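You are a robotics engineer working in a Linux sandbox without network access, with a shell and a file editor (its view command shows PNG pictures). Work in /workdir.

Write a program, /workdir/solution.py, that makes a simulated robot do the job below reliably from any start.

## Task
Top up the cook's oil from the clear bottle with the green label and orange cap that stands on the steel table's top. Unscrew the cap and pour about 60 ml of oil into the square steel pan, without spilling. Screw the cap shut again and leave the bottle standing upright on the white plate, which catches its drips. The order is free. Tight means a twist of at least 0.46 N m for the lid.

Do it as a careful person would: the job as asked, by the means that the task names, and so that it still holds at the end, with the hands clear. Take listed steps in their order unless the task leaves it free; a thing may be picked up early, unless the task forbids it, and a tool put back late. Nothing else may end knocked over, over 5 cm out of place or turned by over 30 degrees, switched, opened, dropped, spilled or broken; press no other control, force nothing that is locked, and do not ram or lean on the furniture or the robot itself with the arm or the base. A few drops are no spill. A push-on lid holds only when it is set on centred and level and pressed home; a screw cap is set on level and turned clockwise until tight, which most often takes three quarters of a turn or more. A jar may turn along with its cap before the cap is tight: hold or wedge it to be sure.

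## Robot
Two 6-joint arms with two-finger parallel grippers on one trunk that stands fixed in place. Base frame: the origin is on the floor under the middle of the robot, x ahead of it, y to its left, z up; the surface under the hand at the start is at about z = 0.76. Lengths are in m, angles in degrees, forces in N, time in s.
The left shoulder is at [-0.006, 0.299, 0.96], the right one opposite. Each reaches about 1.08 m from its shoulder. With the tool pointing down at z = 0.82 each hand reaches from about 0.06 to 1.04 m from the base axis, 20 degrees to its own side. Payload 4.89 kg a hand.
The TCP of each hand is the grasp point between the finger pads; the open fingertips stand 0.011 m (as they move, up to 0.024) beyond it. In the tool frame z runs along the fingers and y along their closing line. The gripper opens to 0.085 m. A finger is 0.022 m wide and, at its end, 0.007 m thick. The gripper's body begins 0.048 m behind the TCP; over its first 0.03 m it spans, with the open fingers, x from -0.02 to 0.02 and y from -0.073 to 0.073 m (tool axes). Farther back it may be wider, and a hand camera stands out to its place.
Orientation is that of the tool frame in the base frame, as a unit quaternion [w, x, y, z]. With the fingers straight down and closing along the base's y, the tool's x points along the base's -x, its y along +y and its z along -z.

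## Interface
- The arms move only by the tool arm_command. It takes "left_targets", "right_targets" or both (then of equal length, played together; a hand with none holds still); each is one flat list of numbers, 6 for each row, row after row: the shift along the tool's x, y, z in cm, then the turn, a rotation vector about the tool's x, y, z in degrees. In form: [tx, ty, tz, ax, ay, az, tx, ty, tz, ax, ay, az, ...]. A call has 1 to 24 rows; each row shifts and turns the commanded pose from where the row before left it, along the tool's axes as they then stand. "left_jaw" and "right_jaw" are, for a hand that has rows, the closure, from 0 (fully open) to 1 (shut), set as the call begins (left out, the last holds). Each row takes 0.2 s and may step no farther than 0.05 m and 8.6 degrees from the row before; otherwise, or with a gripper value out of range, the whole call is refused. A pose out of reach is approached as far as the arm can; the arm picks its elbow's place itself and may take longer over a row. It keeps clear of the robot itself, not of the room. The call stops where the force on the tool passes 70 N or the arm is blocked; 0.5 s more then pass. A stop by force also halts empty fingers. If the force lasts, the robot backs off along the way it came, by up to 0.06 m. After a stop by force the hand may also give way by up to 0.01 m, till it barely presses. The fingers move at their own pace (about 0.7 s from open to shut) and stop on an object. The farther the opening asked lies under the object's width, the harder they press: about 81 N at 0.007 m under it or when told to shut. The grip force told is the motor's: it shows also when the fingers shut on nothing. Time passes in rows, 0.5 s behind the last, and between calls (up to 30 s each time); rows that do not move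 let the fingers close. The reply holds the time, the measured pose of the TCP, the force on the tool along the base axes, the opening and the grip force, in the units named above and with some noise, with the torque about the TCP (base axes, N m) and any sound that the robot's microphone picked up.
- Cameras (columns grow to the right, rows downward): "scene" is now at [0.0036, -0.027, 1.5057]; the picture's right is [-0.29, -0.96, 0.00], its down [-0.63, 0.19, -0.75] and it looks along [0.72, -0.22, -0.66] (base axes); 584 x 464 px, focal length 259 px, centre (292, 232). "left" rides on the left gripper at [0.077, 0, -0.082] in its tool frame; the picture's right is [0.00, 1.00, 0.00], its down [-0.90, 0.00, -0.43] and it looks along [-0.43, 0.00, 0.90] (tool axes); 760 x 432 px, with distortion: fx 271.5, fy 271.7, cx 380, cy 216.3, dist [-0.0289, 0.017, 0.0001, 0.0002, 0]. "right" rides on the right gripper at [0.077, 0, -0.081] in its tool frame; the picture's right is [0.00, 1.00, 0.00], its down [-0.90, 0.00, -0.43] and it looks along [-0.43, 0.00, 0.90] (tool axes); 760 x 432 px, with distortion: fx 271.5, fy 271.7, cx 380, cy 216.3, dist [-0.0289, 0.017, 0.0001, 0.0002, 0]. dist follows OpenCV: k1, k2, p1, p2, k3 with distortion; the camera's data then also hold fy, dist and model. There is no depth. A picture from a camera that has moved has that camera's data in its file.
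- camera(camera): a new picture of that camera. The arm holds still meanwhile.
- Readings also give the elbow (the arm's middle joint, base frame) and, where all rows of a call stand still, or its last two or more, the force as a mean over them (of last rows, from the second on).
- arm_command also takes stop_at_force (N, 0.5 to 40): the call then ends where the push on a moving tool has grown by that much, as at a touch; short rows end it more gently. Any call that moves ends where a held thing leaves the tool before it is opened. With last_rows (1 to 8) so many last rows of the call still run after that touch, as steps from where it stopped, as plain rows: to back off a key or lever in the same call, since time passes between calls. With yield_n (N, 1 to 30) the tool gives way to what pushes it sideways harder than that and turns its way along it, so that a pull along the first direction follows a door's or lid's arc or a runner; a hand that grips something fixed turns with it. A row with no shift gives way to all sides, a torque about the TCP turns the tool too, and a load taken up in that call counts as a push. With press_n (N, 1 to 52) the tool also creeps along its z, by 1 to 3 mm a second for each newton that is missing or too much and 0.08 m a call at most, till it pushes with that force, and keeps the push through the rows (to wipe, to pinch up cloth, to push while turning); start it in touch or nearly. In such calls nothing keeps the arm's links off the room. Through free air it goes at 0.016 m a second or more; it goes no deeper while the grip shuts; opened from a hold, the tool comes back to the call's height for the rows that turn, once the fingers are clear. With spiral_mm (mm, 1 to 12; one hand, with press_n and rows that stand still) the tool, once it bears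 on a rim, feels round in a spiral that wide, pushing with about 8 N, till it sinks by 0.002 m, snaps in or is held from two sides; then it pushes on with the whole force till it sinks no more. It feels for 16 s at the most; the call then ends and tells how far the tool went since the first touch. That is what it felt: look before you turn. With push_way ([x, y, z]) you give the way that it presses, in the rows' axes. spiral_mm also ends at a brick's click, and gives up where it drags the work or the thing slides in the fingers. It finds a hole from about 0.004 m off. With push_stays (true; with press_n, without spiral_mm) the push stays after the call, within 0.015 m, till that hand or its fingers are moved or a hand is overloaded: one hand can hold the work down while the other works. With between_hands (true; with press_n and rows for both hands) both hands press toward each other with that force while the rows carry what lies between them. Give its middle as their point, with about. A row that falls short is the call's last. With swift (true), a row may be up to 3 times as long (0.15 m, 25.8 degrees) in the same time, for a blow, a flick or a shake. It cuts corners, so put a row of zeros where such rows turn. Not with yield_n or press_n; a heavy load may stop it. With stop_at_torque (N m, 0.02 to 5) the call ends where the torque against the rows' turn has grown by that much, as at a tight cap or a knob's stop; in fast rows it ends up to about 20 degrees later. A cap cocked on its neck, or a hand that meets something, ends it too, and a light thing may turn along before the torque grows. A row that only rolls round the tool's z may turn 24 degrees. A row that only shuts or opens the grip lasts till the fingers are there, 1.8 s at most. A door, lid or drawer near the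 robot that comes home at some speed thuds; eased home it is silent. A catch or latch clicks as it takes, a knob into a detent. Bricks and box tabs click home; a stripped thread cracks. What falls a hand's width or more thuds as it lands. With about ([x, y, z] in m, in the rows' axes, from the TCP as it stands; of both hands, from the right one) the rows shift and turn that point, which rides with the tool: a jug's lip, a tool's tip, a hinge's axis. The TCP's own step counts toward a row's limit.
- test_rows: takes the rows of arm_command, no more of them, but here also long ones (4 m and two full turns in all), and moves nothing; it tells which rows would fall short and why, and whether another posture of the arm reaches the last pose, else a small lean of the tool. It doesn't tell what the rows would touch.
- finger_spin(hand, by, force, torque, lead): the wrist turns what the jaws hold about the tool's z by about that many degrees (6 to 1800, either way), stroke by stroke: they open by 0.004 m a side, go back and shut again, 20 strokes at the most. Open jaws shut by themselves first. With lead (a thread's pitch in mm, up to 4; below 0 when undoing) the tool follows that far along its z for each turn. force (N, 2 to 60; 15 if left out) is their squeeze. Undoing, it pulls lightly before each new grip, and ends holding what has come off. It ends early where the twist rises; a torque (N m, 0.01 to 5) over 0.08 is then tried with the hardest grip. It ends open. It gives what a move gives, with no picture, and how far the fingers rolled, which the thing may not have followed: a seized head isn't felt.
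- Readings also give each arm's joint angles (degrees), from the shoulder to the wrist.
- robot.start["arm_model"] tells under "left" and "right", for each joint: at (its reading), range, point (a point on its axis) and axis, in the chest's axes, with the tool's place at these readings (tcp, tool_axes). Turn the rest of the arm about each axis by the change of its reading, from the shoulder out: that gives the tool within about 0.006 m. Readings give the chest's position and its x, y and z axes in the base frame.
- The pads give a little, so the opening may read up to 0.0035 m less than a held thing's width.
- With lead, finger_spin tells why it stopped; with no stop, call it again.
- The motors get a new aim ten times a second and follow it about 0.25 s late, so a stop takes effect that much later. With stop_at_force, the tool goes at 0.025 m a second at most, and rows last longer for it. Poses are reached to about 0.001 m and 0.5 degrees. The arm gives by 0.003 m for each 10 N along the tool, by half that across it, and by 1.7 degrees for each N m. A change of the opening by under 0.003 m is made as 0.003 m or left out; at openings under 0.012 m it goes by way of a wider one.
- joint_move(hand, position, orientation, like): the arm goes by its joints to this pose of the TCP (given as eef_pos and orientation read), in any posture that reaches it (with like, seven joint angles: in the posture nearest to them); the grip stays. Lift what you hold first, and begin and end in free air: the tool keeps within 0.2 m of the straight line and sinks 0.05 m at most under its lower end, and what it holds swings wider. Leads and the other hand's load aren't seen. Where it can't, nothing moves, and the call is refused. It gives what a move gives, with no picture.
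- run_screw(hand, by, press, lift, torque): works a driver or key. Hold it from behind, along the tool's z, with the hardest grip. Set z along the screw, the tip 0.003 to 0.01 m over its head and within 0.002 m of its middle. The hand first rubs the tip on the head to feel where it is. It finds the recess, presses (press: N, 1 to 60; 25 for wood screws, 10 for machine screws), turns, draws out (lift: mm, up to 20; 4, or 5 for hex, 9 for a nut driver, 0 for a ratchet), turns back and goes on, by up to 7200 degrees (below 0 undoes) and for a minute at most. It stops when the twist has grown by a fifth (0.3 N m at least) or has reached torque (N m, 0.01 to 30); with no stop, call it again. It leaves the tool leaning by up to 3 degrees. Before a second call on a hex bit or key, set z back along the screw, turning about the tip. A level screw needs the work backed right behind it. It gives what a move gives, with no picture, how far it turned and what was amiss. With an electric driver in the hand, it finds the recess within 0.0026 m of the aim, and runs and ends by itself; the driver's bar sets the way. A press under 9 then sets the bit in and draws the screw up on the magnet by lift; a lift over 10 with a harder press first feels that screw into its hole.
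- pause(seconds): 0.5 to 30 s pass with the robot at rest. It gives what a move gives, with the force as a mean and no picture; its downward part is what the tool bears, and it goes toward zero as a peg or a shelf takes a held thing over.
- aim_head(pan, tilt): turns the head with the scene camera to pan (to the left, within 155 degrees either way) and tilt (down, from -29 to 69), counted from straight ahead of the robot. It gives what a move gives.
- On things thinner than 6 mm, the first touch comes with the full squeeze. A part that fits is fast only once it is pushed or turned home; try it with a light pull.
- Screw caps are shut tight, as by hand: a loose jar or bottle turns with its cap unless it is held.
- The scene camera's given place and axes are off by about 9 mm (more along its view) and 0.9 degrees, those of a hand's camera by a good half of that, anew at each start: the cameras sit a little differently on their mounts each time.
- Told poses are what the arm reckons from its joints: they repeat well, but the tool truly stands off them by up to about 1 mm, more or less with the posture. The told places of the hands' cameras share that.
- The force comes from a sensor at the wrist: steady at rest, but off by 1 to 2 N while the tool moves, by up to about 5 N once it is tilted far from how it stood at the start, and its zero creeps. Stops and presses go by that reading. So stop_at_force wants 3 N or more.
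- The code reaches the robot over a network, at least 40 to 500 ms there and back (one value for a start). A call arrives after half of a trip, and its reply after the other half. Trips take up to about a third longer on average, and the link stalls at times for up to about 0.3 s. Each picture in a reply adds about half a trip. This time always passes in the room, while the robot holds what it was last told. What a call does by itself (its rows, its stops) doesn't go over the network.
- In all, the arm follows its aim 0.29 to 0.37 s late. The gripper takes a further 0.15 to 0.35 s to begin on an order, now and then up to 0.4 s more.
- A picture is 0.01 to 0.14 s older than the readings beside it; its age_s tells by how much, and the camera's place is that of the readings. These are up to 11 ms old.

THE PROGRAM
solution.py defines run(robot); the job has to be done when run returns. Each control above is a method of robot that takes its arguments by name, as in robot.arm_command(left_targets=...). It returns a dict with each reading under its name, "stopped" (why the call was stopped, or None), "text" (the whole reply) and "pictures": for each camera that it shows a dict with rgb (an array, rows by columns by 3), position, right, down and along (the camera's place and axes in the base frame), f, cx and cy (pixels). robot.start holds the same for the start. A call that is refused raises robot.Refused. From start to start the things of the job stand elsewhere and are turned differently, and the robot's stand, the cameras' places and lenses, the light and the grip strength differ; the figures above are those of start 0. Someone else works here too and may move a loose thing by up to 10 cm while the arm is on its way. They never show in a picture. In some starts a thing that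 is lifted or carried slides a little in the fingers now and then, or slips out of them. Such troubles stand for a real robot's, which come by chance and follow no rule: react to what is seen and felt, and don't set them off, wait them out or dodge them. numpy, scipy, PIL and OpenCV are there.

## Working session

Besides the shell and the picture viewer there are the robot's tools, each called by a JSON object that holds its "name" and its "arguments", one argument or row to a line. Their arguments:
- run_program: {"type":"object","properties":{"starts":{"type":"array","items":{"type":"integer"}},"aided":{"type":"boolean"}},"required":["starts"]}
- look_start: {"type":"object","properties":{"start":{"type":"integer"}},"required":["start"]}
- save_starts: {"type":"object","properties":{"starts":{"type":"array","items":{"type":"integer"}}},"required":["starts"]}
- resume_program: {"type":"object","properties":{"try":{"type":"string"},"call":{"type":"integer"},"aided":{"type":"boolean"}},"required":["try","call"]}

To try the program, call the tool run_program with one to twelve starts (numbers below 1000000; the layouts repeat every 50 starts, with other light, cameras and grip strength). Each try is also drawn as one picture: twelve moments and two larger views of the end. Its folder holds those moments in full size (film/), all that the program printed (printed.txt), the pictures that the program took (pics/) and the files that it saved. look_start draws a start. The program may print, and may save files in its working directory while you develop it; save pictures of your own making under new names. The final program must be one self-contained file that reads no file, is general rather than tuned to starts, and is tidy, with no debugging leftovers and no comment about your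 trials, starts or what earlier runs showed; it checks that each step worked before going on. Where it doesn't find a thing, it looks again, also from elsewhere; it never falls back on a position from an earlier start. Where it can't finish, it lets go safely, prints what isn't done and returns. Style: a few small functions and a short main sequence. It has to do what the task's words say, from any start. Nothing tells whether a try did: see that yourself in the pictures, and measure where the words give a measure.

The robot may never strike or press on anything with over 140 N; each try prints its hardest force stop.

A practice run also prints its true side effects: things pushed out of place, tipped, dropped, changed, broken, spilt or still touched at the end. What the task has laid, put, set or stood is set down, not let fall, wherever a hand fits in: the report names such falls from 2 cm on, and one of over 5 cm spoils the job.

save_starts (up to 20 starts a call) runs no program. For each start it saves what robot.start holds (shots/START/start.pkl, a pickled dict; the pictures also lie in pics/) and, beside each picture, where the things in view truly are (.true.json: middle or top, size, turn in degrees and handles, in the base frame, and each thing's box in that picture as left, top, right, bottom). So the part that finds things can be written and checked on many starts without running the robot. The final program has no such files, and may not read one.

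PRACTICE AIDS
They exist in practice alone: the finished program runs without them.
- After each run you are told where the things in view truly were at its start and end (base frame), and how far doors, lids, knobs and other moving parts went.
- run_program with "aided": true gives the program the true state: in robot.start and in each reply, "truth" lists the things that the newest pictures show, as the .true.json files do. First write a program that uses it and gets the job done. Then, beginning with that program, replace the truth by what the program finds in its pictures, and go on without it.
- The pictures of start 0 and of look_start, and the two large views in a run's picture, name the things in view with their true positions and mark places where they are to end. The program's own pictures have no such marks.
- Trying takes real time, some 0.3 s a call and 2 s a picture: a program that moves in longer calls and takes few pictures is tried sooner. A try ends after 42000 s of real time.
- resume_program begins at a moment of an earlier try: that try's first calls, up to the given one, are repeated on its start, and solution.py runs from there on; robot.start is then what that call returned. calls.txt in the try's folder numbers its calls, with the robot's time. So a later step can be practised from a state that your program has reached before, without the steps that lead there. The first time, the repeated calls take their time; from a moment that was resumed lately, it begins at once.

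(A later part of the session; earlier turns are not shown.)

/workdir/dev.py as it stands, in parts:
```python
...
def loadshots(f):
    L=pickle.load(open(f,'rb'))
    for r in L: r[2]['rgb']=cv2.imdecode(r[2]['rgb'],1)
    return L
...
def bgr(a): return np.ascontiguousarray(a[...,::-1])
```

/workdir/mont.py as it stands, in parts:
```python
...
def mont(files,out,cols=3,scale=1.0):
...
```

```bash
cd /workdir; cat src/c_arm.py src/d_job.py
```

```text
# ---------------------------------------------------------------- moving

def tool(azimuth, pitch=90.0, camera_up=False):
    """Tool axes for fingers that point that way and that far down, closing horizontally."""
    spin = Rotation.from_euler("ZYZ", [azimuth, 90 + pitch, 180 * camera_up], degrees=True)
    return spin.as_matrix()


def at(place, height):
    return np.array([place[0], place[1], TABLE + height])


class Rig:
    """The robot with its newest readings."""

    def __init__(self, robot):
        self.robot, self.now = robot, robot.start
        self.left, self.right = Arm(self, "left"), Arm(self, "right")

    def call(self, control, **arguments):
        self.now = getattr(self.robot, control)(**arguments)
        return self.now

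    def look(self, camera):
        return View(self.robot.camera(camera=camera)["pictures"][camera])


class Arm:
    """One arm: its kinematics and its moves."""

    FLIPPED = np.array([0, 40, 0, 100, 50, -85, 0.0])   # wrist over a level hand

    def __init__(self, rig, name):
        self.rig, self.name, self.side = rig, name, 1 if name == "left" else -1
        model, chest = rig.now["arm_model"][name], np.array(rig.now["chest position"])
        self.home, self.limits = np.array(model["at"]), np.array(model["range"])
        self.points, self.axes = np.array(model["point"]) + chest, np.array(model["axis"])
        self.tip, self.tip_axes = np.array(model["tcp"]) + chest, np.array(model["tool_axes"]).T
        self.base = self.points[0, :2]

    def read(self, what):
        return np.array(self.rig.now[f"{self.name}_{what}"])

    def pose(self):
        return self.read("eef_pos"), Rotation.from_quat(np.roll(self.read("orientation"), -1)).as_matrix()

    def look(self):
        return self.rig.look(self.name)

    def bearing(self, place):
        return np.degrees(np.arctan2(*(place[:2] - self.base)[::-1]))

    def solve(self, position, axes, joints):
        """Joint angles near the given ones for that pose, with room to spare; or None."""
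        for _ in range(40):
            turns = Rotation.from_rotvec(self.axes * np.radians(joints - self.home)[:, None]).as_matrix()
            spin, shift, points, ways = np.eye(3), np.zeros(3), [], []
            for point, axis, turn in zip(self.points, self.axes, turns):
                points.append(spin @ point + shift)
                ways.append(spin @ axis)
                spin, shift = spin @ turn, shift + spin @ (point - turn @ point)
            tip = spin @ self.tip + shift
            error = np.r_[position - tip, Rotation.from_matrix(axes @ (spin @ self.tip_axes).T).as_rotvec()]
            if np.abs(error).max() < 0.001:
                return joints if 14 < joints[3] < 150 and 20 < abs(joints[5]) < 160 else None
            jacobian = np.hstack([np.cross(ways, tip - points), ways]).T
            step = jacobian.T @ np.linalg.solve(jacobian @ jacobian.T + 1e-4 * np.eye(6), error)
            joints = np.clip(joints + np.degrees(step) * min(1, 0.4 / np.abs(step).max()), *self.limits.T)
        return None

    def reaches(self, positions, axes, flipped=False):
        return all(self.solve(p, axes, self.FLIPPED if flipped else self.home) is not None for p in positions)

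    def follow(self, poses, step=0.04, turn=8.0, **options):
        """Go through the poses in straight lines; tell why it stopped short, if it did."""
        rows, (here, facing) = [], self.pose()
        for position, axes in poses:
            swing = Rotation.from_matrix(facing.T @ axes).as_rotvec()
            count = int(max(np.linalg.norm(position - here) / step, np.degrees(np.linalg.norm(swing)) / turn)) + 1
            for k in range(count):
                now = facing @ Rotation.from_rotvec(swing * k / count).as_matrix()
                rows.append(np.r_[now.T @ (position - here) * 100, np.degrees(swing)] / count)
            here, facing = position, axes
        for part in np.array_split(rows, (len(rows) + 23) // 24):
            reply = self.rig.call("arm_command", **{f"{self.name}_targets": part.ravel().tolist()}, **options)
            if reply["stopped"]:
                return reply["stopped"]
        return None

    def move(self, position=None, axes=None, **options):
        here, facing = self.pose()
        return self.follow([(here if position is None else position, facing if axes is None else axes)], **options)

    def go(self, position=None, axes=None, **options):
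        """A move that has to arrive."""
        stopped = self.move(position, axes, **options)
        if stopped:
            raise Trouble(f"the {self.name} arm stopped: {stopped}")

    def shift(self, by, **options):
        self.go(self.pose()[0] + by, **options)

    def swing(self, position, axes, flipped):
        """Go by the joints, into the one or the other posture of the wrist."""
        joints = self.solve(position, axes, self.FLIPPED if flipped else self.home)
        like = self.FLIPPED if flipped else self.home
        self.rig.call("joint_move", hand=self.name, position=position.tolist(),
                      orientation=np.roll(Rotation.from_matrix(axes).as_quat(), 1).tolist(),
                      like=(like if joints is None else joints).tolist())

    def jaw(self, closure):
        """Set the fingers and return their opening."""
        self.rig.call("arm_command", **{f"{self.name}_targets": [0.0] * 18, f"{self.name}_jaw": closure})
        return self.read("gripper_width")

    def weigh(self, seconds=0.5):
        """The downward force on the hand."""
        self.rig.call("pause", seconds=seconds)
        return -self.read("mean force")[2]

    def park(self):
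        """Up and out of the other arm's way, fingers down."""
        here = self.pose()[0]
        place = np.array([0.45, 0.3 * self.side, TABLE + 0.5])
        if here[2] < TABLE + 0.4:
            self.move(here + (TABLE + 0.42 - here[2]) * UP + 0.04 * np.r_[self.base - here[:2], 0])
        if self.read("joint angles")[5] < 0:
            self.swing(place, tool(0), flipped=False)
        else:
            self.go(place, tool(0))


# ---------------------------------------------------------------- planning

CAP_HOLD = 0.268            # where the fingers meet the cap
BODY_HOLD = 0.125           # and the body
BODY_CLOSURE = 0.24
POUR_HEIGHT = 0.18          # of the hand that pours


class Scene:
    """Where the things are and where the table is free."""

    def __init__(self, rig):
        views = [View(picture) for picture in rig.now["pictures"].values()]
        for x, y, pitch in ((0.42, 0.2, 75), (0.5, 0.2, 58), (0.3, 0.3, 90), (0.65, 0.35, 70)):
            for arm in (rig.left, rig.right):
                arm.go(np.array([x, y * arm.side, TABLE + 0.51]), tool(0, pitch))
                views.append(arm.look())
            if len(views) > 5:
                self.bottle, self.pan, self.plate = find_bottle(views), find(pan_score, views), find(plate_score, views)
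                if not any(thing is None for thing in (self.bottle, self.pan, self.plate)):
                    self.clearance = clearance_map(views, self.bottle)
                    return
        raise Trouble("the bottle, the pan and the plate were not all found")

    def room(self, places):
        """The free radius round these places."""
        rows, columns = np.moveaxis(np.round((places - [MAP_X[0, 0], MAP_Y[0, 0]]) / CELL).astype(int), -1, 0)
        return self.clearance[np.clip(rows, 0, MAP_X.shape[0] - 1), np.clip(columns, 0, MAP_X.shape[1] - 1)]

    def route(self, start, goal):
        """A corner on the best way for the bottle, and how high to carry it."""
        corners = np.dstack([MAP_X, MAP_Y])[::5, ::5].reshape(-1, 1, 2)
        share = np.linspace(0, 1, 25)[:, None]
        ways = np.concatenate([start + share * (corners - start), corners + share * (goal - corners)], axis=1)
        steps = np.linalg.norm(np.gradient(ways, axis=1), axis=2)
        from_pan = np.linalg.norm(ways - self.pan, axis=2) - PAN_RADIUS
        room = np.where(np.linalg.norm(ways - self.plate, axis=2) < 0.12, 0.06, self.room(ways))
        cost = steps * (1 + 100 * np.maximum(0.08 - room, 0) + 1000 * np.maximum(0.075 - from_pan, 0))
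        best = cost.sum(axis=1).argmin()
        lift = 0.13 if from_pan[best].min() < 0.06 else 0.08 if room[best].min() < 0.05 else 0.04
        return corners[best, 0], lift


def choose_work_spot(scene, holder, capper):
    """A free place between pan and plate that both hands reach, and the holder's heading there."""
    places = np.dstack([MAP_X, MAP_Y])[::4, ::4].reshape(-1, 2)
    from_middle = np.linalg.norm(places - (scene.pan + scene.plate) / 2, axis=1)
    room = np.minimum.reduce([scene.room(places), np.linalg.norm(places - scene.plate, axis=1) - PLATE_RADIUS,
                              np.linalg.norm(places - scene.pan, axis=1) - PAN_RADIUS - 0.03])
    fit = (room > 0.06) & (from_middle < 0.35) & (np.linalg.norm(places - capper.base, axis=1) < 0.78)
    cost = from_middle - 4 * np.minimum(room, 0.11)
    for spot in places[fit][np.argsort(cost[fit])]:
        if not capper.reaches([at(spot, CAP_HOLD + 0.12)], tool(capper.bearing(spot))):
            continue
        for heading in -holder.side * np.array([45, 60, 30, 75]):
            axes = tool(heading, 0, True)
            back = at(spot, BODY_HOLD) - 0.14 * axes[:, 2]
            if holder.reaches([at(spot, BODY_HOLD), back, back + 0.3 * UP], axes, flipped=True):
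                return spot, heading
    raise Trouble("there is no free place that both hands reach")


# ---------------------------------------------------------------- carrying the bottle by its cap

def cap_grasp(arm, place, pitch):
    axes = tool(arm.bearing(place), pitch)
    return at(place, CAP_HOLD) - 0.013 * axes[2, 2] ** 2 * axes[:, 2], axes


def choose_carrier(rig, start, goal):
    """The arm that reaches the cap at both places with the steepest hand, and that pitch."""
    arms = sorted((rig.left, rig.right), key=lambda arm: max(np.linalg.norm(p - arm.base) for p in (start, goal)))
    for pitch in (90, 70, 55, 40, 30, 20):
        for arm in arms:
            grasps = [cap_grasp(arm, place, pitch) for place in (start, goal)]
            if all(arm.reaches([tip, tip + 0.08 * UP, tip - 0.1 * axes[:, 2]], axes) for tip, axes in grasps):
                return arm, pitch
    raise Trouble("the bottle is out of reach")


def cap_near(view, place):
    caps = [cap[:2] for cap in orange_discs(view, CAP) if np.linalg.norm(cap[:2] - place) < 0.15]
    return min(caps, key=lambda cap: np.linalg.norm(cap - place), default=None)


def take_by_cap(rig, scene, goal):
    """Close a hand on the cap, looking on the way; return that arm and its pitch."""
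    for _ in range(5):
        arm, pitch = choose_carrier(rig, scene.bottle, goal)
        (rig.left if arm is rig.right else rig.right).park()
        for gap, rise in ((0.1, 0.08), (0.08, 0.0)):
            tip, axes = cap_grasp(arm, scene.bottle, pitch)
            arm.go(tip - (gap + 0.08 * np.cos(np.radians(pitch))) * axes[:, 2] + rise * UP * (pitch < 60), axes)
            seen = cap_near(arm.look(), scene.bottle)
            if seen is None:
                raise Trouble("the cap was lost from sight")
            moved, scene.bottle = np.linalg.norm(seen - scene.bottle), seen
            if moved > 0.025:
                break
        else:
            tip, axes = cap_grasp(arm, scene.bottle, pitch)
            arm.go(tip - 0.06 * axes[:, 2], axes, step=0.02)
            if not arm.move(tip, step=0.005, stop_at_force=5) and 0.031 < arm.jaw(1.0) < 0.041:
                return arm, pitch
            arm.jaw(0.0)
            arm.shift(-0.08 * axes[:, 2])
    raise Trouble("the cap could not be grasped")


def set_down(arm, position):
    """Lower the bottle till it is borne, by a little under that pose at the most."""
    if not arm.move(position - 0.015 * UP, step=0.003, stop_at_force=4):
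        raise Trouble("nothing bears the bottle")


def carry(rig, scene, goal):
    arm, pitch = take_by_cap(rig, scene, goal)
    corner, lift = scene.route(scene.bottle, goal)
    empty = arm.weigh()
    arm.shift(lift * UP, step=0.015)
    print("weight", arm.weigh() - empty, "lift", lift, arm.name, pitch)
    grasps = [cap_grasp(arm, place, pitch) for place in (corner, goal)]
    stopped = arm.follow([(tip + lift * UP, axes) for tip, axes in grasps], step=0.02, turn=4)
    if stopped:
        raise Trouble(stopped)
    set_down(arm, grasps[1][0])
    arm.jaw(0.0)
    arm.shift(-0.08 * grasps[1][1][:, 2], step=0.02)
    scene.bottle = goal


# ---------------------------------------------------------------- the cap

def centre_on_cap(capper, place):
    """The cap's place from two opposite sides, so that the camera's own offset drops out."""
    seen = []
    for turn in (-90, 0, 90):
        capper.go(at(place, CAP_HOLD + 0.085), tool(capper.bearing(place) + turn))
        if turn:
            seen.append(cap_near(capper.look(), place))
    if any(cap is None for cap in seen):
        raise Trouble("the cap was lost from sight")
    return np.mean(seen, axis=0)


def hold_bottle(scene, holder, capper, heading):
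    """The capper turns the bottle's flat sides to the holder, which then takes the body."""
    axes = tool(heading, 0, True)
    back = at(scene.bottle, BODY_HOLD) - 0.14 * axes[:, 2]
    capper.park()
    holder.park()
    holder.swing(back + 0.3 * UP, axes, flipped=True)
    holder.go(back, step=0.025)
    scene.bottle = centre_on_cap(capper, scene.bottle)
    tip, down = cap_grasp(capper, scene.bottle, 90)
    capper.go(tip + 0.05 * UP, down)
    capper.go(tip, step=0.005, stop_at_force=5)
    print("cap width", capper.jaw(1.0))
    holder.go(at(scene.bottle, BODY_HOLD) - 0.14 * axes[:, 2], axes)
    for _ in range(4):
        turn = bottle_turn(holder.look(), scene.bottle)
        print("turn", turn, heading)
        if turn is None:
            raise Trouble("the label was not seen")
        off = (heading - turn + 45) % 90 - 45
        if abs(off) < 2.5:
            break
        capper.go(tip, about_up(off) @ capper.pose()[1], turn=4)
    holder.go(at(scene.bottle, BODY_HOLD) - 0.07 * axes[:, 2], axes, step=0.02)
    holder.go(at(scene.bottle, BODY_HOLD), axes, step=0.005, stop_at_force=8)
    print("body width", holder.jaw(BODY_CLOSURE), holder.read("grip_force"))


def unscrew(capper):
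    for _ in range(3):
        reply = capper.rig.call("finger_spin", hand=capper.name, by=-720, force=40, torque=1.5, lead=-3)
        print("unscrew", reply["stopped"], reply["fingers rolled"])
        if "come off" in (reply["stopped"] or ""):
            return capper.pose()
    raise Trouble("the cap did not come off")


def screw_on(capper, seat):
    tip, axes = seat
    capper.go(tip + 0.07 * UP, tool(capper.bearing(tip)))
    capper.go(tip + 0.07 * UP, axes)
    capper.look()
    capper.go(tip + 0.015 * UP, axes, step=0.02)
    print("seat", capper.move(tip - 0.012 * UP, step=0.002, stop_at_force=4), capper.pose()[0] - tip)
    reply = capper.rig.call("finger_spin", hand=capper.name, by=900, force=30, torque=0.7, lead=3)
    print("screw", reply["stopped"], reply["fingers rolled"], capper.pose()[0] - tip)
    capper.jaw(0.0)
    capper.shift(0.07 * UP)
    capper.look()
```

```bash
cd /workdir; cat src/e_pour.py src/f_main.py src/z_dev.py; cat dev.py mont.py
```

```text
# ---------------------------------------------------------------- pouring

def pour_pose(holder, pan, heading, tilt):
    """The hand's pose with the bottle leaning that far toward the pan."""
    level = tool(heading, 0, True)
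    toward = holder.side * level[:, 1]
    axes = Rotation.from_rotvec(np.radians(tilt) * np.cross(UP, toward)).as_matrix() @ level
    return at(pan, POUR_HEIGHT) - np.interp(tilt, [35, 55], [0.2, 0.16]) * toward, axes


def pour(scene, holder, capper):
    spot, level = holder.pose()
    for heading in -holder.side * np.array([30, 20, 45, 10, 60, 0]):
        if all(holder.reaches([p], a, True) for p, a in (pour_pose(holder, scene.pan, heading, t) for t in (0, 85))):
            break
    eye = scene.pan + 0.17 * (capper.base - scene.pan) / np.linalg.norm(capper.base - scene.pan)
    capper.go(axes=tool(capper.bearing(eye)))
    capper.go(at(eye, 0.42), tool(capper.bearing(eye), 70))
    pan = find(pan_score, [capper.look()], scene.pan)
    print("pan", scene.pan, pan, heading)
    scene.pan = pan
    holder.look()
    upright = pour_pose(holder, pan, heading, 0)
    holder.shift((POUR_HEIGHT - BODY_HOLD) * UP, step=0.015)
    corner = at(scene.route(spot[:2], upright[0][:2])[0], POUR_HEIGHT)
    holder.follow([(corner, level), upright], step=0.02, turn=4)
    holder.look()
    holder.follow([pour_pose(holder, pan, heading, t) for t in (35, 55)], step=0.01, turn=4)
    tilt, total = 55, 0
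    while total < 0.3 and tilt < 92:
        tilt += 1.5
        holder.go(*pour_pose(holder, pan, heading, tilt))
        first = holder.weigh()
        if tilt % 6 == 1 or total: holder.look()
        loss = first - holder.weigh()
        while loss > 0.04 and total < 0.3:
            total += loss
            first -= loss
            holder.look()
            loss = first - holder.weigh()
    print("tilt", tilt, total)
    capper.look()
    holder.follow([pour_pose(holder, pan, heading, t) for t in (tilt - 8,)], step=0.01, turn=8)
    holder.look()
    holder.follow([pour_pose(holder, pan, heading, t) for t in (55, 35, 0)], step=0.01, turn=4)
    holder.look()
    holder.follow([(corner, level), (at(spot, POUR_HEIGHT), level)], step=0.02, turn=4)
    set_down(holder, spot)
    holder.look()


# ---------------------------------------------------------------- the job

def run(robot):
    rig = Rig(robot)
    scene = Scene(rig)
    holder, capper = (rig.right, rig.left) if scene.plate[1] < scene.pan[1] else (rig.left, rig.right)
    spot, heading = choose_work_spot(scene, holder, capper)
    print("scene", scene.bottle, scene.pan, scene.plate, spot, heading)
    carry(rig, scene, spot)
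    hold_bottle(scene, holder, capper, heading)
    seat = unscrew(capper)
    capper.shift(0.07 * UP, step=0.01)
    capper.look()
    pour(scene, holder, capper)
    screw_on(capper, seat)
    holder.jaw(0.0)
    holder.shift(-0.14 * holder.pose()[1][:, 2], step=0.02)
    capper.park()
    holder.park()
    views = []
    for arm in (holder, capper):
        arm.go(np.array([scene.plate[0] - 0.2, 0.25 * arm.side, TABLE + 0.5]), tool(0, 80))
        views.append(arm.look())
    scene.plate = find(plate_score, views, scene.plate)
    print("plate", scene.plate)
    carry(rig, scene, scene.plate)
    rig.left.park()
    rig.right.park()


import pickle as _pk, sys as _sys, traceback as _tb
np.set_printoptions(precision=4, suppress=True, linewidth=170)
_shots, _log = [], open('log.txt', 'w')
_real_run = run
def print(*a):
    _log.write(' '.join(map(str, a)) + '\n'); _log.flush()
class _Spy:
    def __init__(s, r): s.r, s.start, s.Refused, s.now, s.n = r, r.start, r.Refused, r.start, 0
    def __getattr__(s, name):
        def f(**k):
            r = getattr(s.r, name)(**k); s.n += 1
            fr, who = _sys._getframe(1), []
            while fr and len(who) < 7:
                if fr.f_code.co_name not in ('call', 'look', 'follow', 'move', 'go', 'shift', '<listcomp>'): who.append(fr.f_code.co_name)
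                if fr.f_code.co_name == 'run': break
                fr = fr.f_back
            who = '<'.join(who[:3])
            if name == 'camera':
                c = k['camera']; p = dict(r['pictures'][c]); p['rgb'] = cv2.imencode('.png', p['rgb'])[1]
                T = [t for t in r.get('truth', []) if t['name'] in ('vegetable oil bottle', 'square steel pan', 'used plate') or t['name'] == 'lid' and t['size'][0] < 0.05]
                _shots.append((who, c, p, T, {a: b for a, b in s.now.items() if a not in ('pictures', 'truth', 'text', 'arm_model')}, s.n))
                print(f"  #{s.n} cam {c} {who} [{len(_shots)-1}]", *[(t['name'][-6:], t['centre'], t.get('yaw'), t.get('tilt')) for t in T])
            else:
                s.now = r; h = k.get('hand') or ('left' if 'left_targets' in k else 'right' if 'right_targets' in k else None)
                odd = [l for l in r['text'].split('\n') if not l.startswith(('t:', 'left', 'right', 'chest', 'head pan', 'stopped'))]
                if h: print(f"  #{s.n} {r['t']} {name[:3]} {h[0]} {who}", r[h + '_eef_pos'], 'F', r[h + '_force'], 'w', r[h + '_gripper_width'], r[h + '_grip_force'], (r['stopped'] or '')[:110], odd or '')
                else: print(f"  #{s.n} {r['t']} {name} {who}", r.get('left_mean force'), r.get('right_mean force'), odd or '')
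            return r
        return f
def run(robot):
    try:
        _real_run(_Spy(robot))
    except Exception:
        print(_tb.format_exc()); _sys.stdout.write('FAILED ' + _tb.format_exc()[-200:])
    finally:
        _pk.dump(_shots, open('shots.pkl', 'wb'))
import numpy as np,cv2,pickle,json,glob
np.set_printoptions(precision=4,suppress=True,linewidth=170)
def loadshots(f):
    L=pickle.load(open(f,'rb'))
    for r in L: r[2]['rgb']=cv2.imdecode(r[2]['rgb'],1)
    return L
def start(s): return pickle.load(open(f'/workdir/shots/{s}/start.pkl','rb'))
def truth(s):
    T={}
    for c in ['scene','left','right']:
        for t in json.load(open(f'/workdir/shots/{s}/pics/000_{c}.true.json'))['things']: T.setdefault(t['name'],t)
    return {k:np.array(T[n]['centre']+[T[n]['yaw']]) for k,n in (('bottle','vegetable oil bottle'),('pan','square steel pan'),('plate','used plate'))}
def bgr(a): return np.ascontiguousarray(a[...,::-1])
import sys,cv2,numpy as np
def mont(files,out,cols=3,scale=1.0):
    ims=[cv2.imread(f) if isinstance(f,str) else f for f in files]
    ims=[cv2.resize(i,None,fx=scale,fy=scale,interpolation=cv2.INTER_AREA if scale<1 else cv2.INTER_CUBIC) for i in ims]
    h=max(i.shape[0] for i in ims);w=max(i.shape[1] for i in ims)
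    rows=(len(ims)+cols-1)//cols
    M=np.zeros((rows*h,cols*w,3),np.uint8)
    for k,i in enumerate(ims):
        M[k//cols*h:k//cols*h+i.shape[0],k%cols*w:k%cols*w+i.shape[1]]=i
    cv2.imwrite(out,M)
if __name__=='__main__':
    mont(sys.argv[4:],sys.argv[1],int(sys.argv[2]),float(sys.argv[3]))
```

```bash
cd /workdir; ls runs/009_start5; cat runs/009_start5/log.txt | cut -c1-230 | tail -130; tail -12 runs/009_start5/calls.txt | cut -c1-400
```

```text
calls.txt
film
film.png
log.txt
pics
printed.txt
shots.pkl
solution.py
  #50 114.8 arm r pour<run [0.7123, -0.0193, 1.119] F [0.8, 0.0, 0.0] w 0.0364 62.6  
  #51 117.4 arm r pour<run [0.5416, -0.31, 1.181] F [1.3, -0.5, -1.2] w 0.0364 62.8  
  #52 cam right pour<run [12] ('bottle', [0.713, -0.02, 0.897], -47.0, 0) ('el pan', [0.71, -0.276, 0.81], 56.0, 0) (' plate', [0.831, 0.243, 0.77], 19.0, 0) ('lid', [0.546, -0.309, 1.168], 130.0, 20)
pan [ 0.708 -0.272] [ 0.716 -0.276] -30
  #53 cam left pour<run [13] ('bottle', [0.713, -0.02, 0.897], -47.0, 0) ('el pan', [0.71, -0.276, 0.81], 56.0, 0) (' plate', [0.831, 0.243, 0.77], 19.0, 0) ('lid', [0.547, -0.309, 1.167], 130.0, 20)
  #54 119.5 arm l pour<run [0.7099, -0.0195, 0.9408] F [-0.8, -0.6, -8.7] w 0.07 36.3  
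  #55 121.9 arm l pour<run [0.8151, -0.1036, 0.9392] F [-0.3, 0.1, -8.7] w 0.07 36.7  
  #56 cam left pour<run [14] ('bottle', [0.819, -0.103, 0.95], -32.0, 0) ('el pan', [0.71, -0.276, 0.81], 56.0, 0) (' plate', [0.831, 0.243, 0.77], 19.0, 0) ('lid', [0.547, -0.309, 1.167], 130.0, 20)
  #57 125.9 arm l pour<run [0.7962, -0.1369, 0.9407] F [0.4, 0.2, -8.7] w 0.0704 37.7  
  #58 126.9 arm l pour<run [0.7961, -0.1375, 0.9401] F [0.0, -0.1, -8.6] w 0.0704 37.9  
  #59 127.9 pause weigh<pour<run [-0.05, -0.12, -8.71] [1.02, -0.02, -0.99] 
  #60 129.0 pause weigh<pour<run [-0.07, -0.14, -8.72] [1.03, -0.03, -0.99] 
  #61 129.9 arm l pour<run [0.7963, -0.1375, 0.9396] F [-0.1, -0.3, -8.6] w 0.0704 37.5  
  #62 131.0 pause weigh<pour<run [-0.01, -0.42, -8.58] [1.02, -0.01, -0.96] 
  #63 132.0 pause weigh<pour<run [0.0, -0.43, -8.6] [1.01, -0.05, -1.0] 
  #64 133.1 arm l pour<run [0.7958, -0.1382, 0.9406] F [0.0, -0.5, -9.5] w 0.0704 37.5  
  #65 134.2 pause weigh<pour<run [-0.21, -0.61, -9.35] [1.02, -0.06, -0.96] 
  #66 135.2 pause weigh<pour<run [-0.23, -0.62, -9.32] [1.05, -0.04, -0.95] 
  #67 136.1 arm l pour<run [0.7961, -0.1369, 0.9389] F [-0.1, -1.1, -9.1] w 0.0704 37.2  
  #68 137.2 pause weigh<pour<run [-0.09, -1.1, -9.05] [1.04, -0.11, -1.0] 
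  #69 cam left pour<run [15] ('bottle', [0.796, -0.144, 0.944], -31.0, 61) ('el pan', [0.71, -0.276, 0.81], 56.0, 0) (' plate', [0.831, 0.243, 0.77], 19.0, 0) ('lid', [0.547, -0.308, 1.167], 130.0, 20)
  #70 138.4 pause weigh<pour<run [-0.07, -1.1, -9.03] [1.04, -0.1, -1.0] 
  #71 139.3 arm l pour<run [0.795, -0.1379, 0.9408] F [0.0, -0.8, -9.2] w 0.0704 37.0  
  #72 140.3 pause weigh<pour<run [-0.05, -0.66, -9.23] [1.06, -0.12, -0.99] 
  #73 141.4 pause weigh<pour<run [-0.03, -0.69, -9.23] [1.07, -0.11, -0.96] 
  #74 142.3 arm l pour<run [0.7962, -0.1377, 0.94] F [0.4, -0.5, -9.0] w 0.0704 37.6  
  #75 143.4 pause weigh<pour<run [0.29, -0.66, -8.85] [1.09, -0.09, -0.97] 
  #76 144.4 pause weigh<pour<run [0.29, -0.66, -8.85] [1.09, -0.09, -0.96] 
  #77 145.3 arm l pour<run [0.7965, -0.1369, 0.9403] F [0.1, -0.2, -8.7] w 0.0704 37.8  
  #78 146.4 pause weigh<pour<run [-0.06, -0.23, -8.91] [1.09, -0.13, -0.94] 
  #79 147.5 pause weigh<pour<run [-0.05, -0.23, -8.9] [1.09, -0.11, -0.93] 
  #80 148.4 arm l pour<run [0.7958, -0.1371, 0.9403] F [0.0, 0.0, -9.4] w 0.0704 37.5  
  #81 149.4 pause weigh<pour<run [0.01, -0.05, -9.25] [1.09, -0.12, -0.9] 
  #82 cam left pour<run [16] ('bottle', [0.795, -0.145, 0.944], -30.0, 67) ('el pan', [0.71, -0.276, 0.81], 56.0, 0) (' plate', [0.831, 0.243, 0.77], 19.0, 0) ('lid', [0.547, -0.308, 1.167], 130.0, 20)
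  #83 150.6 pause weigh<pour<run [0.01, -0.02, -9.27] [1.1, -0.18, -0.84] 
  #84 151.5 arm l pour<run [0.7963, -0.1379, 0.9397] F [0.8, -0.7, -8.7] w 0.0704 37.7  
  #85 152.6 pause weigh<pour<run [0.47, -1.11, -8.79] [1.13, -0.22, -0.86] 
  #86 153.7 pause weigh<pour<run [0.42, -1.14, -8.77] [1.1, -0.19, -0.81] 
  #87 154.6 arm l pour<run [0.7955, -0.1369, 0.94] F [0.4, -1.0, -8.7] w 0.0704 37.5  
  #88 155.6 pause weigh<pour<run [0.23, -0.93, -9.07] [1.14, -0.18, -0.88] 
  #89 156.7 pause weigh<pour<run [0.27, -0.91, -9.07] [1.19, -0.15, -0.9] 
  #90 157.6 arm l pour<run [0.7964, -0.1371, 0.9396] F [0.4, -0.5, -9.0] w 0.0704 37.8  
  #91 158.7 pause weigh<pour<run [0.41, -0.52, -9.07] [1.14, -0.09, -0.86] 
  #92 159.8 pause weigh<pour<run [0.43, -0.54, -9.09] [1.13, -0.08, -0.85] 
  #93 160.7 arm l pour<run [0.7956, -0.1374, 0.9403] F [-0.1, -0.6, -8.9] w 0.0704 37.6  
  #94 161.8 pause weigh<pour<run [0.02, -0.64, -8.77] [1.1, -0.05, -0.83] 
  #95 cam left pour<run [17] ('bottle', [0.795, -0.145, 0.943], -30.0, 73) ('el pan', [0.71, -0.276, 0.81], 56.0, 0) (' plate', [0.831, 0.243, 0.77], 19.0, 0) ('lid', [0.547, -0.308, 1.167], 130.0, 20)
  #96 162.9 pause weigh<pour<run [0.0, -0.62, -8.77] [1.12, -0.09, -0.81] 
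  #97 163.8 arm l pour<run [0.7959, -0.1379, 0.9404] F [-0.2, -0.1, -9.1] w 0.0704 37.8  
  #98 164.9 pause weigh<pour<run [-0.38, -0.06, -8.96] [1.16, -0.08, -0.87] 
  #99 166.0 pause weigh<pour<run [-0.39, -0.07, -8.96] [1.16, -0.1, -0.87] 
  #100 166.9 arm l pour<run [0.796, -0.1379, 0.9398] F [-0.2, -0.3, -8.5] w 0.0704 38.0  
  #101 167.9 pause weigh<pour<run [-0.06, -0.28, -8.53] [1.11, -0.11, -0.82] 
  #102 169.0 pause weigh<pour<run [-0.07, -0.29, -8.55] [1.16, -0.12, -0.82] 
  #103 169.9 arm l pour<run [0.7966, -0.1367, 0.9401] F [0.2, -0.2, -8.6] w 0.0704 38.0  
  #104 171.0 pause weigh<pour<run [0.05, -0.47, -8.66] [1.2, -0.12, -0.83] 
  #105 172.0 pause weigh<pour<run [0.05, -0.48, -8.67] [1.2, -0.12, -0.82] 
  #106 173.0 arm l pour<run [0.7955, -0.1378, 0.9402] F [0.2, -0.4, -9.3] w 0.0704 37.6  
  #107 174.0 pause weigh<pour<run [0.27, -0.48, -9.23] [1.21, -0.14, -0.87] 
  #108 cam left pour<run [18] ('bottle', [0.794, -0.146, 0.942], -30.0, 79) ('el pan', [0.71, -0.276, 0.81], 56.0, 0) (' plate', [0.831, 0.243, 0.77], 19.0, 0) ('lid', [0.547, -0.308, 1.167], 130.0, 20)
  #109 175.2 pause weigh<pour<run [0.24, -0.5, -9.23] [1.19, -0.14, -0.84] 
  #110 176.1 arm l pour<run [0.7958, -0.1378, 0.9403] F [-0.4, -0.8, -9.3] w 0.0704 37.7  
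  #111 177.2 pause weigh<pour<run [-0.5, -0.78, -9.2] [1.17, -0.18, -0.89] 
  #112 178.2 pause weigh<pour<run [-0.52, -0.73, -9.16] [1.18, -0.16, -0.83] 
  #113 179.1 arm l pour<run [0.7962, -0.1373, 0.9403] F [0.1, -1.2, -9.1] w 0.0704 38.1  
  #114 180.2 pause weigh<pour<run [0.13, -1.21, -9.1] [1.19, -0.15, -0.89] 
  #115 181.3 pause weigh<pour<run [0.14, -1.18, -9.1] [1.18, -0.12, -0.87] 
  #116 182.2 arm l pour<run [0.7953, -0.1372, 0.9401] F [0.1, -1.0, -9.0] w 0.0704 38.5  
  #117 183.3 pause weigh<pour<run [0.05, -0.99, -9.0] [1.22, -0.12, -0.88] 
  #118 184.4 pause weigh<pour<run [0.05, -0.97, -8.84] [1.16, -0.12, -0.83] 
  #119 cam left pour<run [19] ('bottle', [0.794, -0.146, 0.941], -30.0, 83) ('el pan', [0.71, -0.276, 0.81], 56.0, 0) (' plate', [0.831, 0.243, 0.77], 19.0, 0) ('lid', [0.547, -0.308, 1.167], 130.0, 20)
  #120 185.5 pause weigh<pour<run [0.06, -0.99, -8.79] [1.22, -0.16, -0.84] 
  #121 cam left pour<run [20] ('bottle', [0.794, -0.146, 0.941], -30.0, 83) ('el pan', [0.71, -0.276, 0.81], 56.0, 0) (' plate', [0.831, 0.243, 0.77], 19.0, 0) ('lid', [0.547, -0.308, 1.167], 130.0, 20)
  #122 186.7 pause weigh<pour<run [0.09, -0.99, -8.71] [1.18, -0.15, -0.81] 
  #123 cam left pour<run [21] ('bottle', [0.794, -0.146, 0.941], -30.0, 83) ('el pan', [0.71, -0.276, 0.81], 56.0, 0) (' plate', [0.831, 0.243, 0.77], 19.0, 0) ('lid', [0.547, -0.308, 1.167], 130.0, 20)
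  #124 187.9 pause weigh<pour<run [0.08, -1.0, -8.64] [1.2, -0.12, -0.84] 
  #125 cam left pour<run [22] ('bottle', [0.794, -0.146, 0.941], -30.0, 83) ('el pan', [0.71, -0.276, 0.81], 56.0, 0) (' plate', [0.831, 0.243, 0.77], 19.0, 0) ('lid', [0.547, -0.308, 1.167], 130.0, 20)
  #126 189.1 pause weigh<pour<run [0.1, -1.01, -8.57] [1.24, -0.13, -0.81] 
tilt 83.5 0.35999999999999943
  #127 cam right pour<run [23] ('bottle', [0.794, -0.146, 0.941], -30.0, 83) ('el pan', [0.71, -0.276, 0.81], 56.0, 0) (' plate', [0.831, 0.243, 0.77], 19.0, 0) ('lid', [0.547, -0.308, 1.167], 130.0, 20)
  #128 190.3 arm l pour<run [0.7965, -0.1374, 0.9404] F [0.5, -0.5, -8.1] w 0.0704 37.4  
  #129 cam left pour<run [24] ('bottle', [0.795, -0.146, 0.943], -30.0, 75) ('el pan', [0.71, -0.276, 0.81], 56.0, 0) (' plate', [0.831, 0.243, 0.77], 19.0, 0) ('lid', [0.547, -0.308, 1.167], 130.0, 20)
  #130 195.3 arm l pour<run [0.8159, -0.1028, 0.9398] F [0.5, -1.1, -8.3] w 0.07 36.2  
  #131 cam left pour<run [25] ('bottle', [0.82, -0.102, 0.95], -32.0, 0) ('el pan', [0.71, -0.276, 0.81], 56.0, 0) (' plate', [0.831, 0.243, 0.77], 19.0, 0) ('lid', [0.547, -0.308, 1.167], 130.0, 20)
  #132 197.7 arm l pour<run [0.7086, -0.0201, 0.9397] F [0.0, -1.3, -8.0] w 0.07 36.0  
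  #133 202.4 arm l set_down<pour<run [0.7086, -0.0205, 0.8859] F [0.2, -0.7, -5.3] w 0.07 36.7 stopped in row 21 (left hand): the force on the tool changed by as much as was asked; the commanded pose now l 
  #134 cam left pour<run [26] ('bottle', [0.712, -0.021, 0.897], -47.0, 0) ('el pan', [0.71, -0.276, 0.81], 56.0, 0) (' plate', [0.831, 0.243, 0.77], 19.0, 0) ('lid', [0.547, -0.308, 1.167], 130.0, 20)
  #135 206.0 arm r screw_on<run [0.7122, -0.0193, 1.1203] F [0.6, -0.2, 0.0] w 0.0364 62.3  
  #136 211.3 arm r screw_on<run [0.7122, -0.0192, 1.1192] F [0.3, -0.1, 0.3] w 0.0364 62.7  
  #137 cam right screw_on<run [27] ('bottle', [0.712, -0.021, 0.897], -47.0, 0) ('el pan', [0.71, -0.276, 0.81], 56.0, 0) (' plate', [0.831, 0.243, 0.77], 19.0, 0) ('lid', [0.712, -0.02, 1.105], -67.0, 0)
  #138 212.7 arm r screw_on<run [0.7119, -0.0196, 1.0647] F [0.4, -0.1, 0.5] w 0.0364 62.7  
  #139 216.0 arm r screw_on<run [0.712, -0.0189, 1.045] F [0.0, -1.1, 1.1] w 0.0364 62.4 stopped in row 14 (right hand): the force on the tool changed by as much as was asked; the commanded pose now  
seat stopped in row 14 (right hand): the force on the tool changed by as much as was asked; the commanded pose now lies on the row's line, as far along as the tool got [-0.0004  0.0002 -0.0048]
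  #140 234.7 fin r screw_on<run [0.7127, -0.0193, 1.0416] F [0.7, 0.1, 0.4] w 0.054 0.0 the twist at the wrist rose to the torque asked for ['fingers rolled: 248.0', 'strokes: 3']
screw the twist at the wrist rose to the torque asked for 248.0 [ 0.0003 -0.0002 -0.0082]
  #141 236.5 arm r jaw<screw_on<run [0.7117, -0.0192, 1.0417] F [0.6, -0.1, 0.2] w 0.0852 0.0  
  #142 237.6 arm r screw_on<run [0.712, -0.0191, 1.1116] F [-0.3, -0.8, -0.2] w 0.0852 0.0  
  #143 cam right screw_on<run [28] ('bottle', [0.711, -0.02, 0.897], -50.0, 0) ('el pan', [0.71, -0.276, 0.81], 56.0, 0) (' plate', [0.831, 0.243, 0.77], 19.0, 0) ('lid', [0.712, -0.02, 1.028], 20.0, 0)
  #144 239.4 arm l jaw<run [0.7085, -0.0205, 0.8859] F [-0.4, -0.8, -1.6] w 0.0852 0.1  
  #145 241.5 arm l run [0.6094, 0.0792, 0.8858] F [-0.4, -1.0, -2.0] w 0.0852 0.1  
  #146 242.6 arm r park<run [0.6869, -0.0352, 1.1802] F [0.2, 0.0, -0.3] w 0.0852 0.1  
  #147 245.5 arm r park<run [0.4501, -0.3001, 1.2607] F [0.6, -0.4, -0.1] w 0.0852 0.1  
  #148 247.8 arm l park<run [0.5875, 0.0935, 1.1802] F [-0.2, -0.5, -1.8] w 0.0852 0.1  
  #149 251.4 joi l swing<park<run [0.4504, 0.3001, 1.26] F [0.0, 0.4, 0.2] w 0.0852 0.0  
  #150 253.2 arm l run [0.636, 0.2507, 1.26] F [0.1, -0.1, -0.5] w 0.0852 0.0  
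  #151 cam left run [29] ('bottle', [0.711, -0.021, 0.896], -50.0, 0) ('el pan', [0.71, -0.276, 0.81], 56.0, 0) (' plate', [0.831, 0.243, 0.77], 19.0, 0) ('lid', [0.711, -0.021, 1.028], 20.0, 0)
  #152 255.0 arm r run [0.6361, -0.25, 1.2597] F [0.0, -0.3, -0.5] w 0.0852 0.2  
  #153 cam right run [30] ('bottle', [0.711, -0.021, 0.896], -50.0, 0) ('el pan', [0.71, -0.276, 0.81], 56.0, 0) (' plate', [0.831, 0.243, 0.77], 19.0, 0) ('lid', [0.711, -0.021, 1.028], 20.0, 0)
plate [0.836 0.24 ]
  #154 257.0 arm r park<take_by_cap<carry [0.4499, -0.3007, 1.2606] F [1.0, -0.6, 0.4] w 0.0852 0.0  
  #155 259.3 arm l take_by_cap<carry<run [0.7091, -0.0195, 1.1394] F [0.5, 0.0, -0.1] w 0.0852 0.0  
  #156 cam left take_by_cap<carry<run [31] ('bottle', [0.711, -0.021, 0.896], -50.0, 0) ('el pan', [0.71, -0.276, 0.81], 56.0, 0) (' plate', [0.831, 0.243, 0.77], 19.0, 0) ('lid', [0.711, -0.021, 1.028], 20.0, 0)
  #157 260.3 arm l take_by_cap<carry<run [0.7115, -0.0215, 1.1221] F [0.3, 0.1, 0.4] w 0.0852 0.1  
  #158 cam left take_by_cap<carry<run [32] ('bottle', [0.711, -0.021, 0.896], -50.0, 0) ('el pan', [0.71, -0.276, 0.81], 56.0, 0) (' plate', [0.831, 0.243, 0.77], 19.0, 0) ('lid', [0.711, -0.021, 1.028], 20.0, 0)
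  #159 261.6 arm l take_by_cap<carry<run [0.7104, -0.0222, 1.1004] F [0.2, -0.1, -0.2] w 0.0852 0.1  
  #160 264.7 arm l take_by_cap<carry<run [0.7109, -0.0225, 1.042] F [0.4, -0.6, 0.7] w 0.0852 0.1  
  #161 266.8 arm l jaw<take_by_cap<carry [0.711, -0.0224, 1.042] F [0.8, 0.0, 0.9] w 0.036 62.6  
  #162 267.9 pause weigh<carry<run [0.77, 0.02, 0.98] [0.34, -0.14, 0.04] 
  #163 269.8 arm l carry<run [0.7116, -0.0227, 1.1213] F [0.9, 0.3, -6.8] w 0.036 63.1  
  #164 270.9 pause weigh<carry<run [0.9, 0.24, -6.88] [0.37, -0.07, 0.04] 
weight 7.859999999999999 lift 0.08 left 90
  #165 272.8 arm l carry<run [0.7872, 0.0324, 1.1208] F [0.3, 0.2, -6.7] w 0.036 63.0  
  #166 277.5 arm l set_down<carry<run [0.7989, 0.0854, 1.0963] F [1.0, 0.5, -6.7] w 0.036 62.4  
  #167 282.3 arm l set_down<carry<run [0.8114, 0.1372, 1.0728] F [1.1, 0.0, -7.3] w 0.036 63.0  
  #168 285.3 arm l set_down<carry<run [0.8174, 0.1626, 1.0621] F [0.4, 0.0, -4.7] w 0.036 62.4 stopped in row 12 (left hand): the force on the tool changed by as much as was asked; the commanded pose now l 
  #169 287.2 arm l jaw<carry<run [0.8165, 0.1628, 1.061] F [0.4, -0.1, 0.0] w 0.0852 0.1  ['heard: thud']
  #170 288.9 arm l carry<run [0.8168, 0.1624, 1.1411] F [1.0, -0.3, -0.3] w 0.0852 0.1  
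  #171 290.0 arm l park<run [0.7864, 0.1731, 1.1796] F [1.2, 0.4, 0.4] w 0.0852 0.0  
  #172 293.6 arm l park<run [0.4516, 0.301, 1.2598] F [0.4, -0.5, 0.2] w 0.0852 0.0  
  #173 294.6 arm r park<run [0.4502, -0.3006, 1.26] F [-0.1, 0.2, 0.1] w 0.0852 0.1  
162 267.9 s pause
163 269.8 s arm_command
164 270.9 s pause
165 272.8 s arm_command
166 277.5 s arm_command
167 282.3 s arm_command
168 285.3 s arm_command
169 287.2 s arm_command
170 288.9 s arm_command
171 290.0 s arm_command
172 293.6 s arm_command
173 294.6 s arm_command
```

```bash
cd /workdir; diff runs/009_start5/solution.py solution.py; cat runs/009_start5/printed.txt | head -30; cat t4.py; head -60 runs/009_start5/log.txt | cut -c1-200
```

```text
from dev import *
import kin
exec(open('final.py').read())
print(np.abs(tool(30,20,True)-kin.side(30,20,1)).max(),np.abs(tool(30,70)-kin.side(30,70,-1)).max())
class R: pass
for s in [0,1,3,5,8,10,13,15,18,23,25,29]:
    r=R(); r.start=start(s); rig=Rig(r); T=truth(s)
    V=[View(p) for p in r.start['pictures'].values()]+[View(x[2]) for x in loadshots(f'data/survey_{s}.pkl')]
    sc=Scene.__new__(Scene); sc.bottle,sc.pan,sc.plate=T['bottle'][:2],T['pan'][:2],T['plate'][:2]; sc.clearance=clearance_map(V,sc.bottle)
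    h,c=(rig.right, rig.left) if sc.plate[1] < sc.pan[1] else (rig.left, rig.right)
    try:
        spot,hd=choose_work_spot(sc,h,c); a,p=choose_carrier(rig,sc.bottle,spot); a2,p2=choose_carrier(rig,spot,sc.plate)
        H=[heading for heading in -h.side * np.array([30, 20, 45, 10, 60, 0]) if all(h.reaches([p], a, True) for p, a in (pour_pose(h, sc.pan, heading, t) for t in (0, 85)))]
        print(s,spot,round(sc.room(spot),3),hd,a.name,p,sc.route(sc.bottle,spot),a2.name,p2,sc.route(spot,sc.plate)[1],np.array(H))
    except Trouble as e: print(s,e)
  #1 1.3 arm l __init__<run [0.4197, 0.1999, 1.2702] F [0.5, -0.2, 0.0] w 0.0852 0.0  
  #2 cam left __init__<run [0] ('bottle', [0.456, -0.199, 0.896], -32.0, 0) ('el pan', [0.71, -0.276, 0.81], 56.0, 0) (' plate', [0.831, 0.243, 0.77], 19.0, 0) ('lid', [0.456, -0.199, 1.027], -32.0, 0
  #3 3.0 arm r __init__<run [0.4197, -0.2005, 1.2702] F [0.7, -0.6, -0.8] w 0.0852 0.0  
  #4 cam right __init__<run [1] ('bottle', [0.456, -0.199, 0.896], -32.0, 0) ('el pan', [0.71, -0.276, 0.81], 56.0, 0) (' plate', [0.831, 0.243, 0.77], 19.0, 0) ('lid', [0.456, -0.199, 1.027], -32.0, 
  #5 4.6 arm l __init__<run [0.5001, 0.2006, 1.2698] F [0.5, -0.2, -0.8] w 0.0852 0.0  
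  #6 cam left __init__<run [2] ('bottle', [0.456, -0.199, 0.896], -32.0, 0) ('el pan', [0.71, -0.276, 0.81], 56.0, 0) (' plate', [0.831, 0.243, 0.77], 19.0, 0) ('lid', [0.456, -0.199, 1.027], -32.0, 0
  #7 6.0 arm r __init__<run [0.4995, -0.1996, 1.2699] F [0.3, -0.4, -1.0] w 0.0852 0.1  
  #8 cam right __init__<run [3] ('bottle', [0.456, -0.199, 0.896], -32.0, 0) ('el pan', [0.71, -0.276, 0.81], 56.0, 0) (' plate', [0.831, 0.243, 0.77], 19.0, 0) ('lid', [0.456, -0.199, 1.027], -32.0, 
scene [ 0.4584 -0.2019] [ 0.708 -0.272] [0.836 0.244] [ 0.72  -0.016] -45
  #9 11.6 arm l park<take_by_cap<carry [0.4497, 0.2996, 1.2608] F [0.3, 0.1, 0.1] w 0.0852 0.1  
  #10 13.5 arm r take_by_cap<carry<run [0.4579, -0.2019, 1.1404] F [0.3, -0.4, 0.0] w 0.0852 0.0  
  #11 cam right take_by_cap<carry<run [4] ('bottle', [0.456, -0.199, 0.896], -32.0, 0) ('el pan', [0.71, -0.276, 0.81], 56.0, 0) (' plate', [0.831, 0.243, 0.77], 19.0, 0) ('lid', [0.456, -0.199, 1.027
  #12 14.6 arm r take_by_cap<carry<run [0.4639, -0.1995, 1.1208] F [-0.1, 0.0, 0.2] w 0.0852 0.0  
  #13 cam right take_by_cap<carry<run [5] ('bottle', [0.456, -0.199, 0.896], -32.0, 0) ('el pan', [0.71, -0.276, 0.81], 56.0, 0) (' plate', [0.831, 0.243, 0.77], 19.0, 0) ('lid', [0.456, -0.199, 1.027
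  #14 15.7 arm r take_by_cap<carry<run [0.464, -0.1994, 1.1011] F [-0.2, 0.1, 0.1] w 0.0852 0.0  
  #15 19.0 arm r take_by_cap<carry<run [0.4628, -0.1992, 1.0417] F [0.1, -0.1, 0.5] w 0.0852 0.0  
  #16 21.1 arm r jaw<take_by_cap<carry [0.4625, -0.199, 1.0422] F [-0.1, 1.0, 3.4] w 0.0364 60.9  
  #17 22.2 pause weigh<carry<run [-0.13, -0.18, -0.26] [-0.04, 1.18, 3.2] 
  #18 24.1 arm r carry<run [0.4633, -0.1993, 1.1213] F [0.3, -0.1, -8.0] w 0.0364 61.2  
  #19 25.1 pause weigh<carry<run [-0.16, -0.18, -0.26] [0.16, -0.09, -7.77] 
weight 10.969999999999999 lift 0.08 right 90
  #20 29.4 arm r carry<run [0.7189, -0.0148, 1.1186] F [-0.1, -0.3, -7.7] w 0.0364 61.4  
  #21 33.3 arm r set_down<carry<run [0.7188, -0.0152, 1.0717] F [0.3, -0.1, -7.1] w 0.0364 61.3  
  #22 36.4 arm r set_down<carry<run [0.7188, -0.0153, 1.0421] F [0.5, -0.4, -4.8] w 0.0364 61.0 stopped in row 12 (right hand): the force on the tool changed by as much as was asked; the commanded pos
  #23 38.3 arm r jaw<carry<run [0.7184, -0.0153, 1.042] F [0.6, -0.1, 0.2] w 0.0852 0.0  
  #24 40.0 arm r carry<run [0.7183, -0.0153, 1.1222] F [0.6, -0.2, -0.4] w 0.0852 0.1  
  #25 41.1 arm r park<hold_bottle<run [0.6928, -0.0319, 1.18] F [0.0, 0.3, -0.5] w 0.0852 0.0  
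  #26 43.9 arm r park<hold_bottle<run [0.4485, -0.2994, 1.2602] F [-0.2, 0.6, -0.2] w 0.0852 0.1  
  #27 44.9 arm l park<hold_bottle<run [0.4501, 0.3, 1.26] F [-0.5, 0.6, 1.5] w 0.0852 0.0  
  #28 48.5 joi l swing<hold_bottle<run [0.6213, 0.0827, 1.1848] F [-0.7, -0.2, -1.4] w 0.0852 0.1  
  #29 51.6 arm l hold_bottle<run [0.6206, 0.0844, 0.885] F [-0.2, 0.3, -0.9] w 0.0852 0.0  
  #30 55.4 arm r centre_on_cap<hold_bottle<run [0.7209, -0.0178, 1.1136] F [0.1, -0.1, -0.5] w 0.0852 0.1  
  #31 cam right centre_on_cap<hold_bottle<run [6] ('bottle', [0.711, -0.02, 0.896], -30.0, 0) ('el pan', [0.71, -0.276, 0.81], 56.0, 0) (' plate', [0.831, 0.243, 0.77], 19.0, 0) ('lid', [0.711, -0.02,
  #32 59.6 arm r centre_on_cap<hold_bottle<run [0.7201, -0.0144, 1.1128] F [0.1, -0.1, -0.5] w 0.0852 0.2  
  #33 62.7 arm r centre_on_cap<hold_bottle<run [0.7197, -0.0159, 1.1127] F [0.3, -0.2, -0.1] w 0.0852 0.1  
  #34 cam right centre_on_cap<hold_bottle<run [7] ('bottle', [0.711, -0.02, 0.896], -30.0, 0) ('el pan', [0.71, -0.276, 0.81], 56.0, 0) (' plate', [0.831, 0.243, 0.77], 19.0, 0) ('lid', [0.711, -0.02,
  #35 66.0 arm r hold_bottle<run [0.7102, -0.0196, 1.092] F [0.7, -0.1, 0.0] w 0.0852 0.1  
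  #36 68.9 arm r hold_bottle<run [0.7096, -0.0194, 1.0411] F [0.2, 0.1, 0.3] w 0.0852 0.0  
  #37 71.2 arm r jaw<hold_bottle<run [0.7104, -0.0198, 1.0415] F [0.9, -0.8, 2.6] w 0.0364 62.4  
cap width 0.0364
  #38 72.1 arm l hold_bottle<run [0.6108, 0.0792, 0.8848] F [-0.2, -0.2, -2.0] w 0.0852 0.0  
  #39 cam left hold_bottle<run [8] ('bottle', [0.711, -0.02, 0.897], -30.0, 0) ('el pan', [0.71, -0.276, 0.81], 56.0, 0) (' plate', [0.831, 0.243, 0.77], 19.0, 0) ('lid', [0.711, -0.02, 1.028], -30.0,
turn 59.046177833258476 -45
  #40 73.8 arm r hold_bottle<run [0.71, -0.0198, 1.0415] F [0.4, 0.1, 2.5] w 0.0364 63.1  
  #41 cam left hold_bottle<run [9] ('bottle', [0.711, -0.02, 0.896], -44.0, 0) ('el pan', [0.71, -0.276, 0.81], 56.0, 0) (' plate', [0.831, 0.243, 0.77], 19.0, 0) ('lid', [0.711, -0.02, 1.027], -44.0,
turn 48.55583962082084 -45
  #42 74.9 arm r hold_bottle<run [0.7096, -0.0197, 1.0415] F [-0.3, -0.7, 5.0] w 0.0364 62.3  
  #43 cam left hold_bottle<run [10] ('bottle', [0.711, -0.02, 0.896], -47.0, 0) ('el pan', [0.71, -0.276, 0.81], 56.0, 0) (' plate', [0.831, 0.243, 0.77], 19.0, 0) ('lid', [0.711, -0.02, 1.027], -47.0
turn 44.71606495449523 -45
  #44 76.6 arm l hold_bottle<run [0.6606, 0.0293, 0.8854] F [-0.7, 0.0, -1.8] w 0.0852 0.0  
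  #45 80.1 arm l hold_bottle<run [0.7095, -0.0201, 0.8861] F [0.1, -0.2, -1.7] w 0.0852 0.0  
  #46 82.7 arm l jaw<hold_bottle<run [0.7085, -0.0204, 0.886] F [-3.8, -0.5, -1.4] w 0.0704 38.6  
body width 0.0704 38.6
  #47 107.4 fin r unscrew<run [0.7124, -0.0191, 1.0498] F [1.0, -0.5, -0.7] w 0.0364 62.6 it has come off its thread and is still held ['fingers rolled: -340.0', 'strokes: 3']
unscrew it has come off its thread and is still held -340.0
  #48 109.7 arm r run [0.7127, -0.0194, 1.1189] F [0.2, -0.3, -0.4] w 0.0364 63.3  
  #49 cam right run [11] ('bottle', [0.713, -0.02, 0.897], -47.0, 0) ('el pan', [0.71, -0.276, 0.81], 56.0, 0) (' plate', [0.831, 0.243, 0.77], 19.0, 0) ('lid', [0.713, -0.02, 1.105], -67.0, 0)
  #50 114.8 arm r pour<run [0.7123, -0.0193, 1.119] F [0.8, 0.0, 0.0] w 0.0364 62.6  
  #51 117.4 arm r pour<run [0.5416, -0.31, 1.181] F [1.3, -0.5, -1.2] w 0.0364 62.8  
  #52 cam right pour<run [12] ('bottle', [0.713, -0.02, 0.897], -47.0, 0) ('el pan', [0.71, -0.276, 0.81], 56.0, 0) (' plate', [0.831, 0.243, 0.77], 19.0, 0) ('lid', [0.546, -0.309, 1.168], 130.0, 20)
```

```bash
cd /workdir; python3 -c "
from dev import *
from mont import mont
L=loadshots('runs/009_start5/shots.pkl')
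mont([bgr(L[i][2]['rgb']) for i in (14,25,17,19,22,24)],'v/m.png',2,1.0)
"
```

```text
(no output)
```

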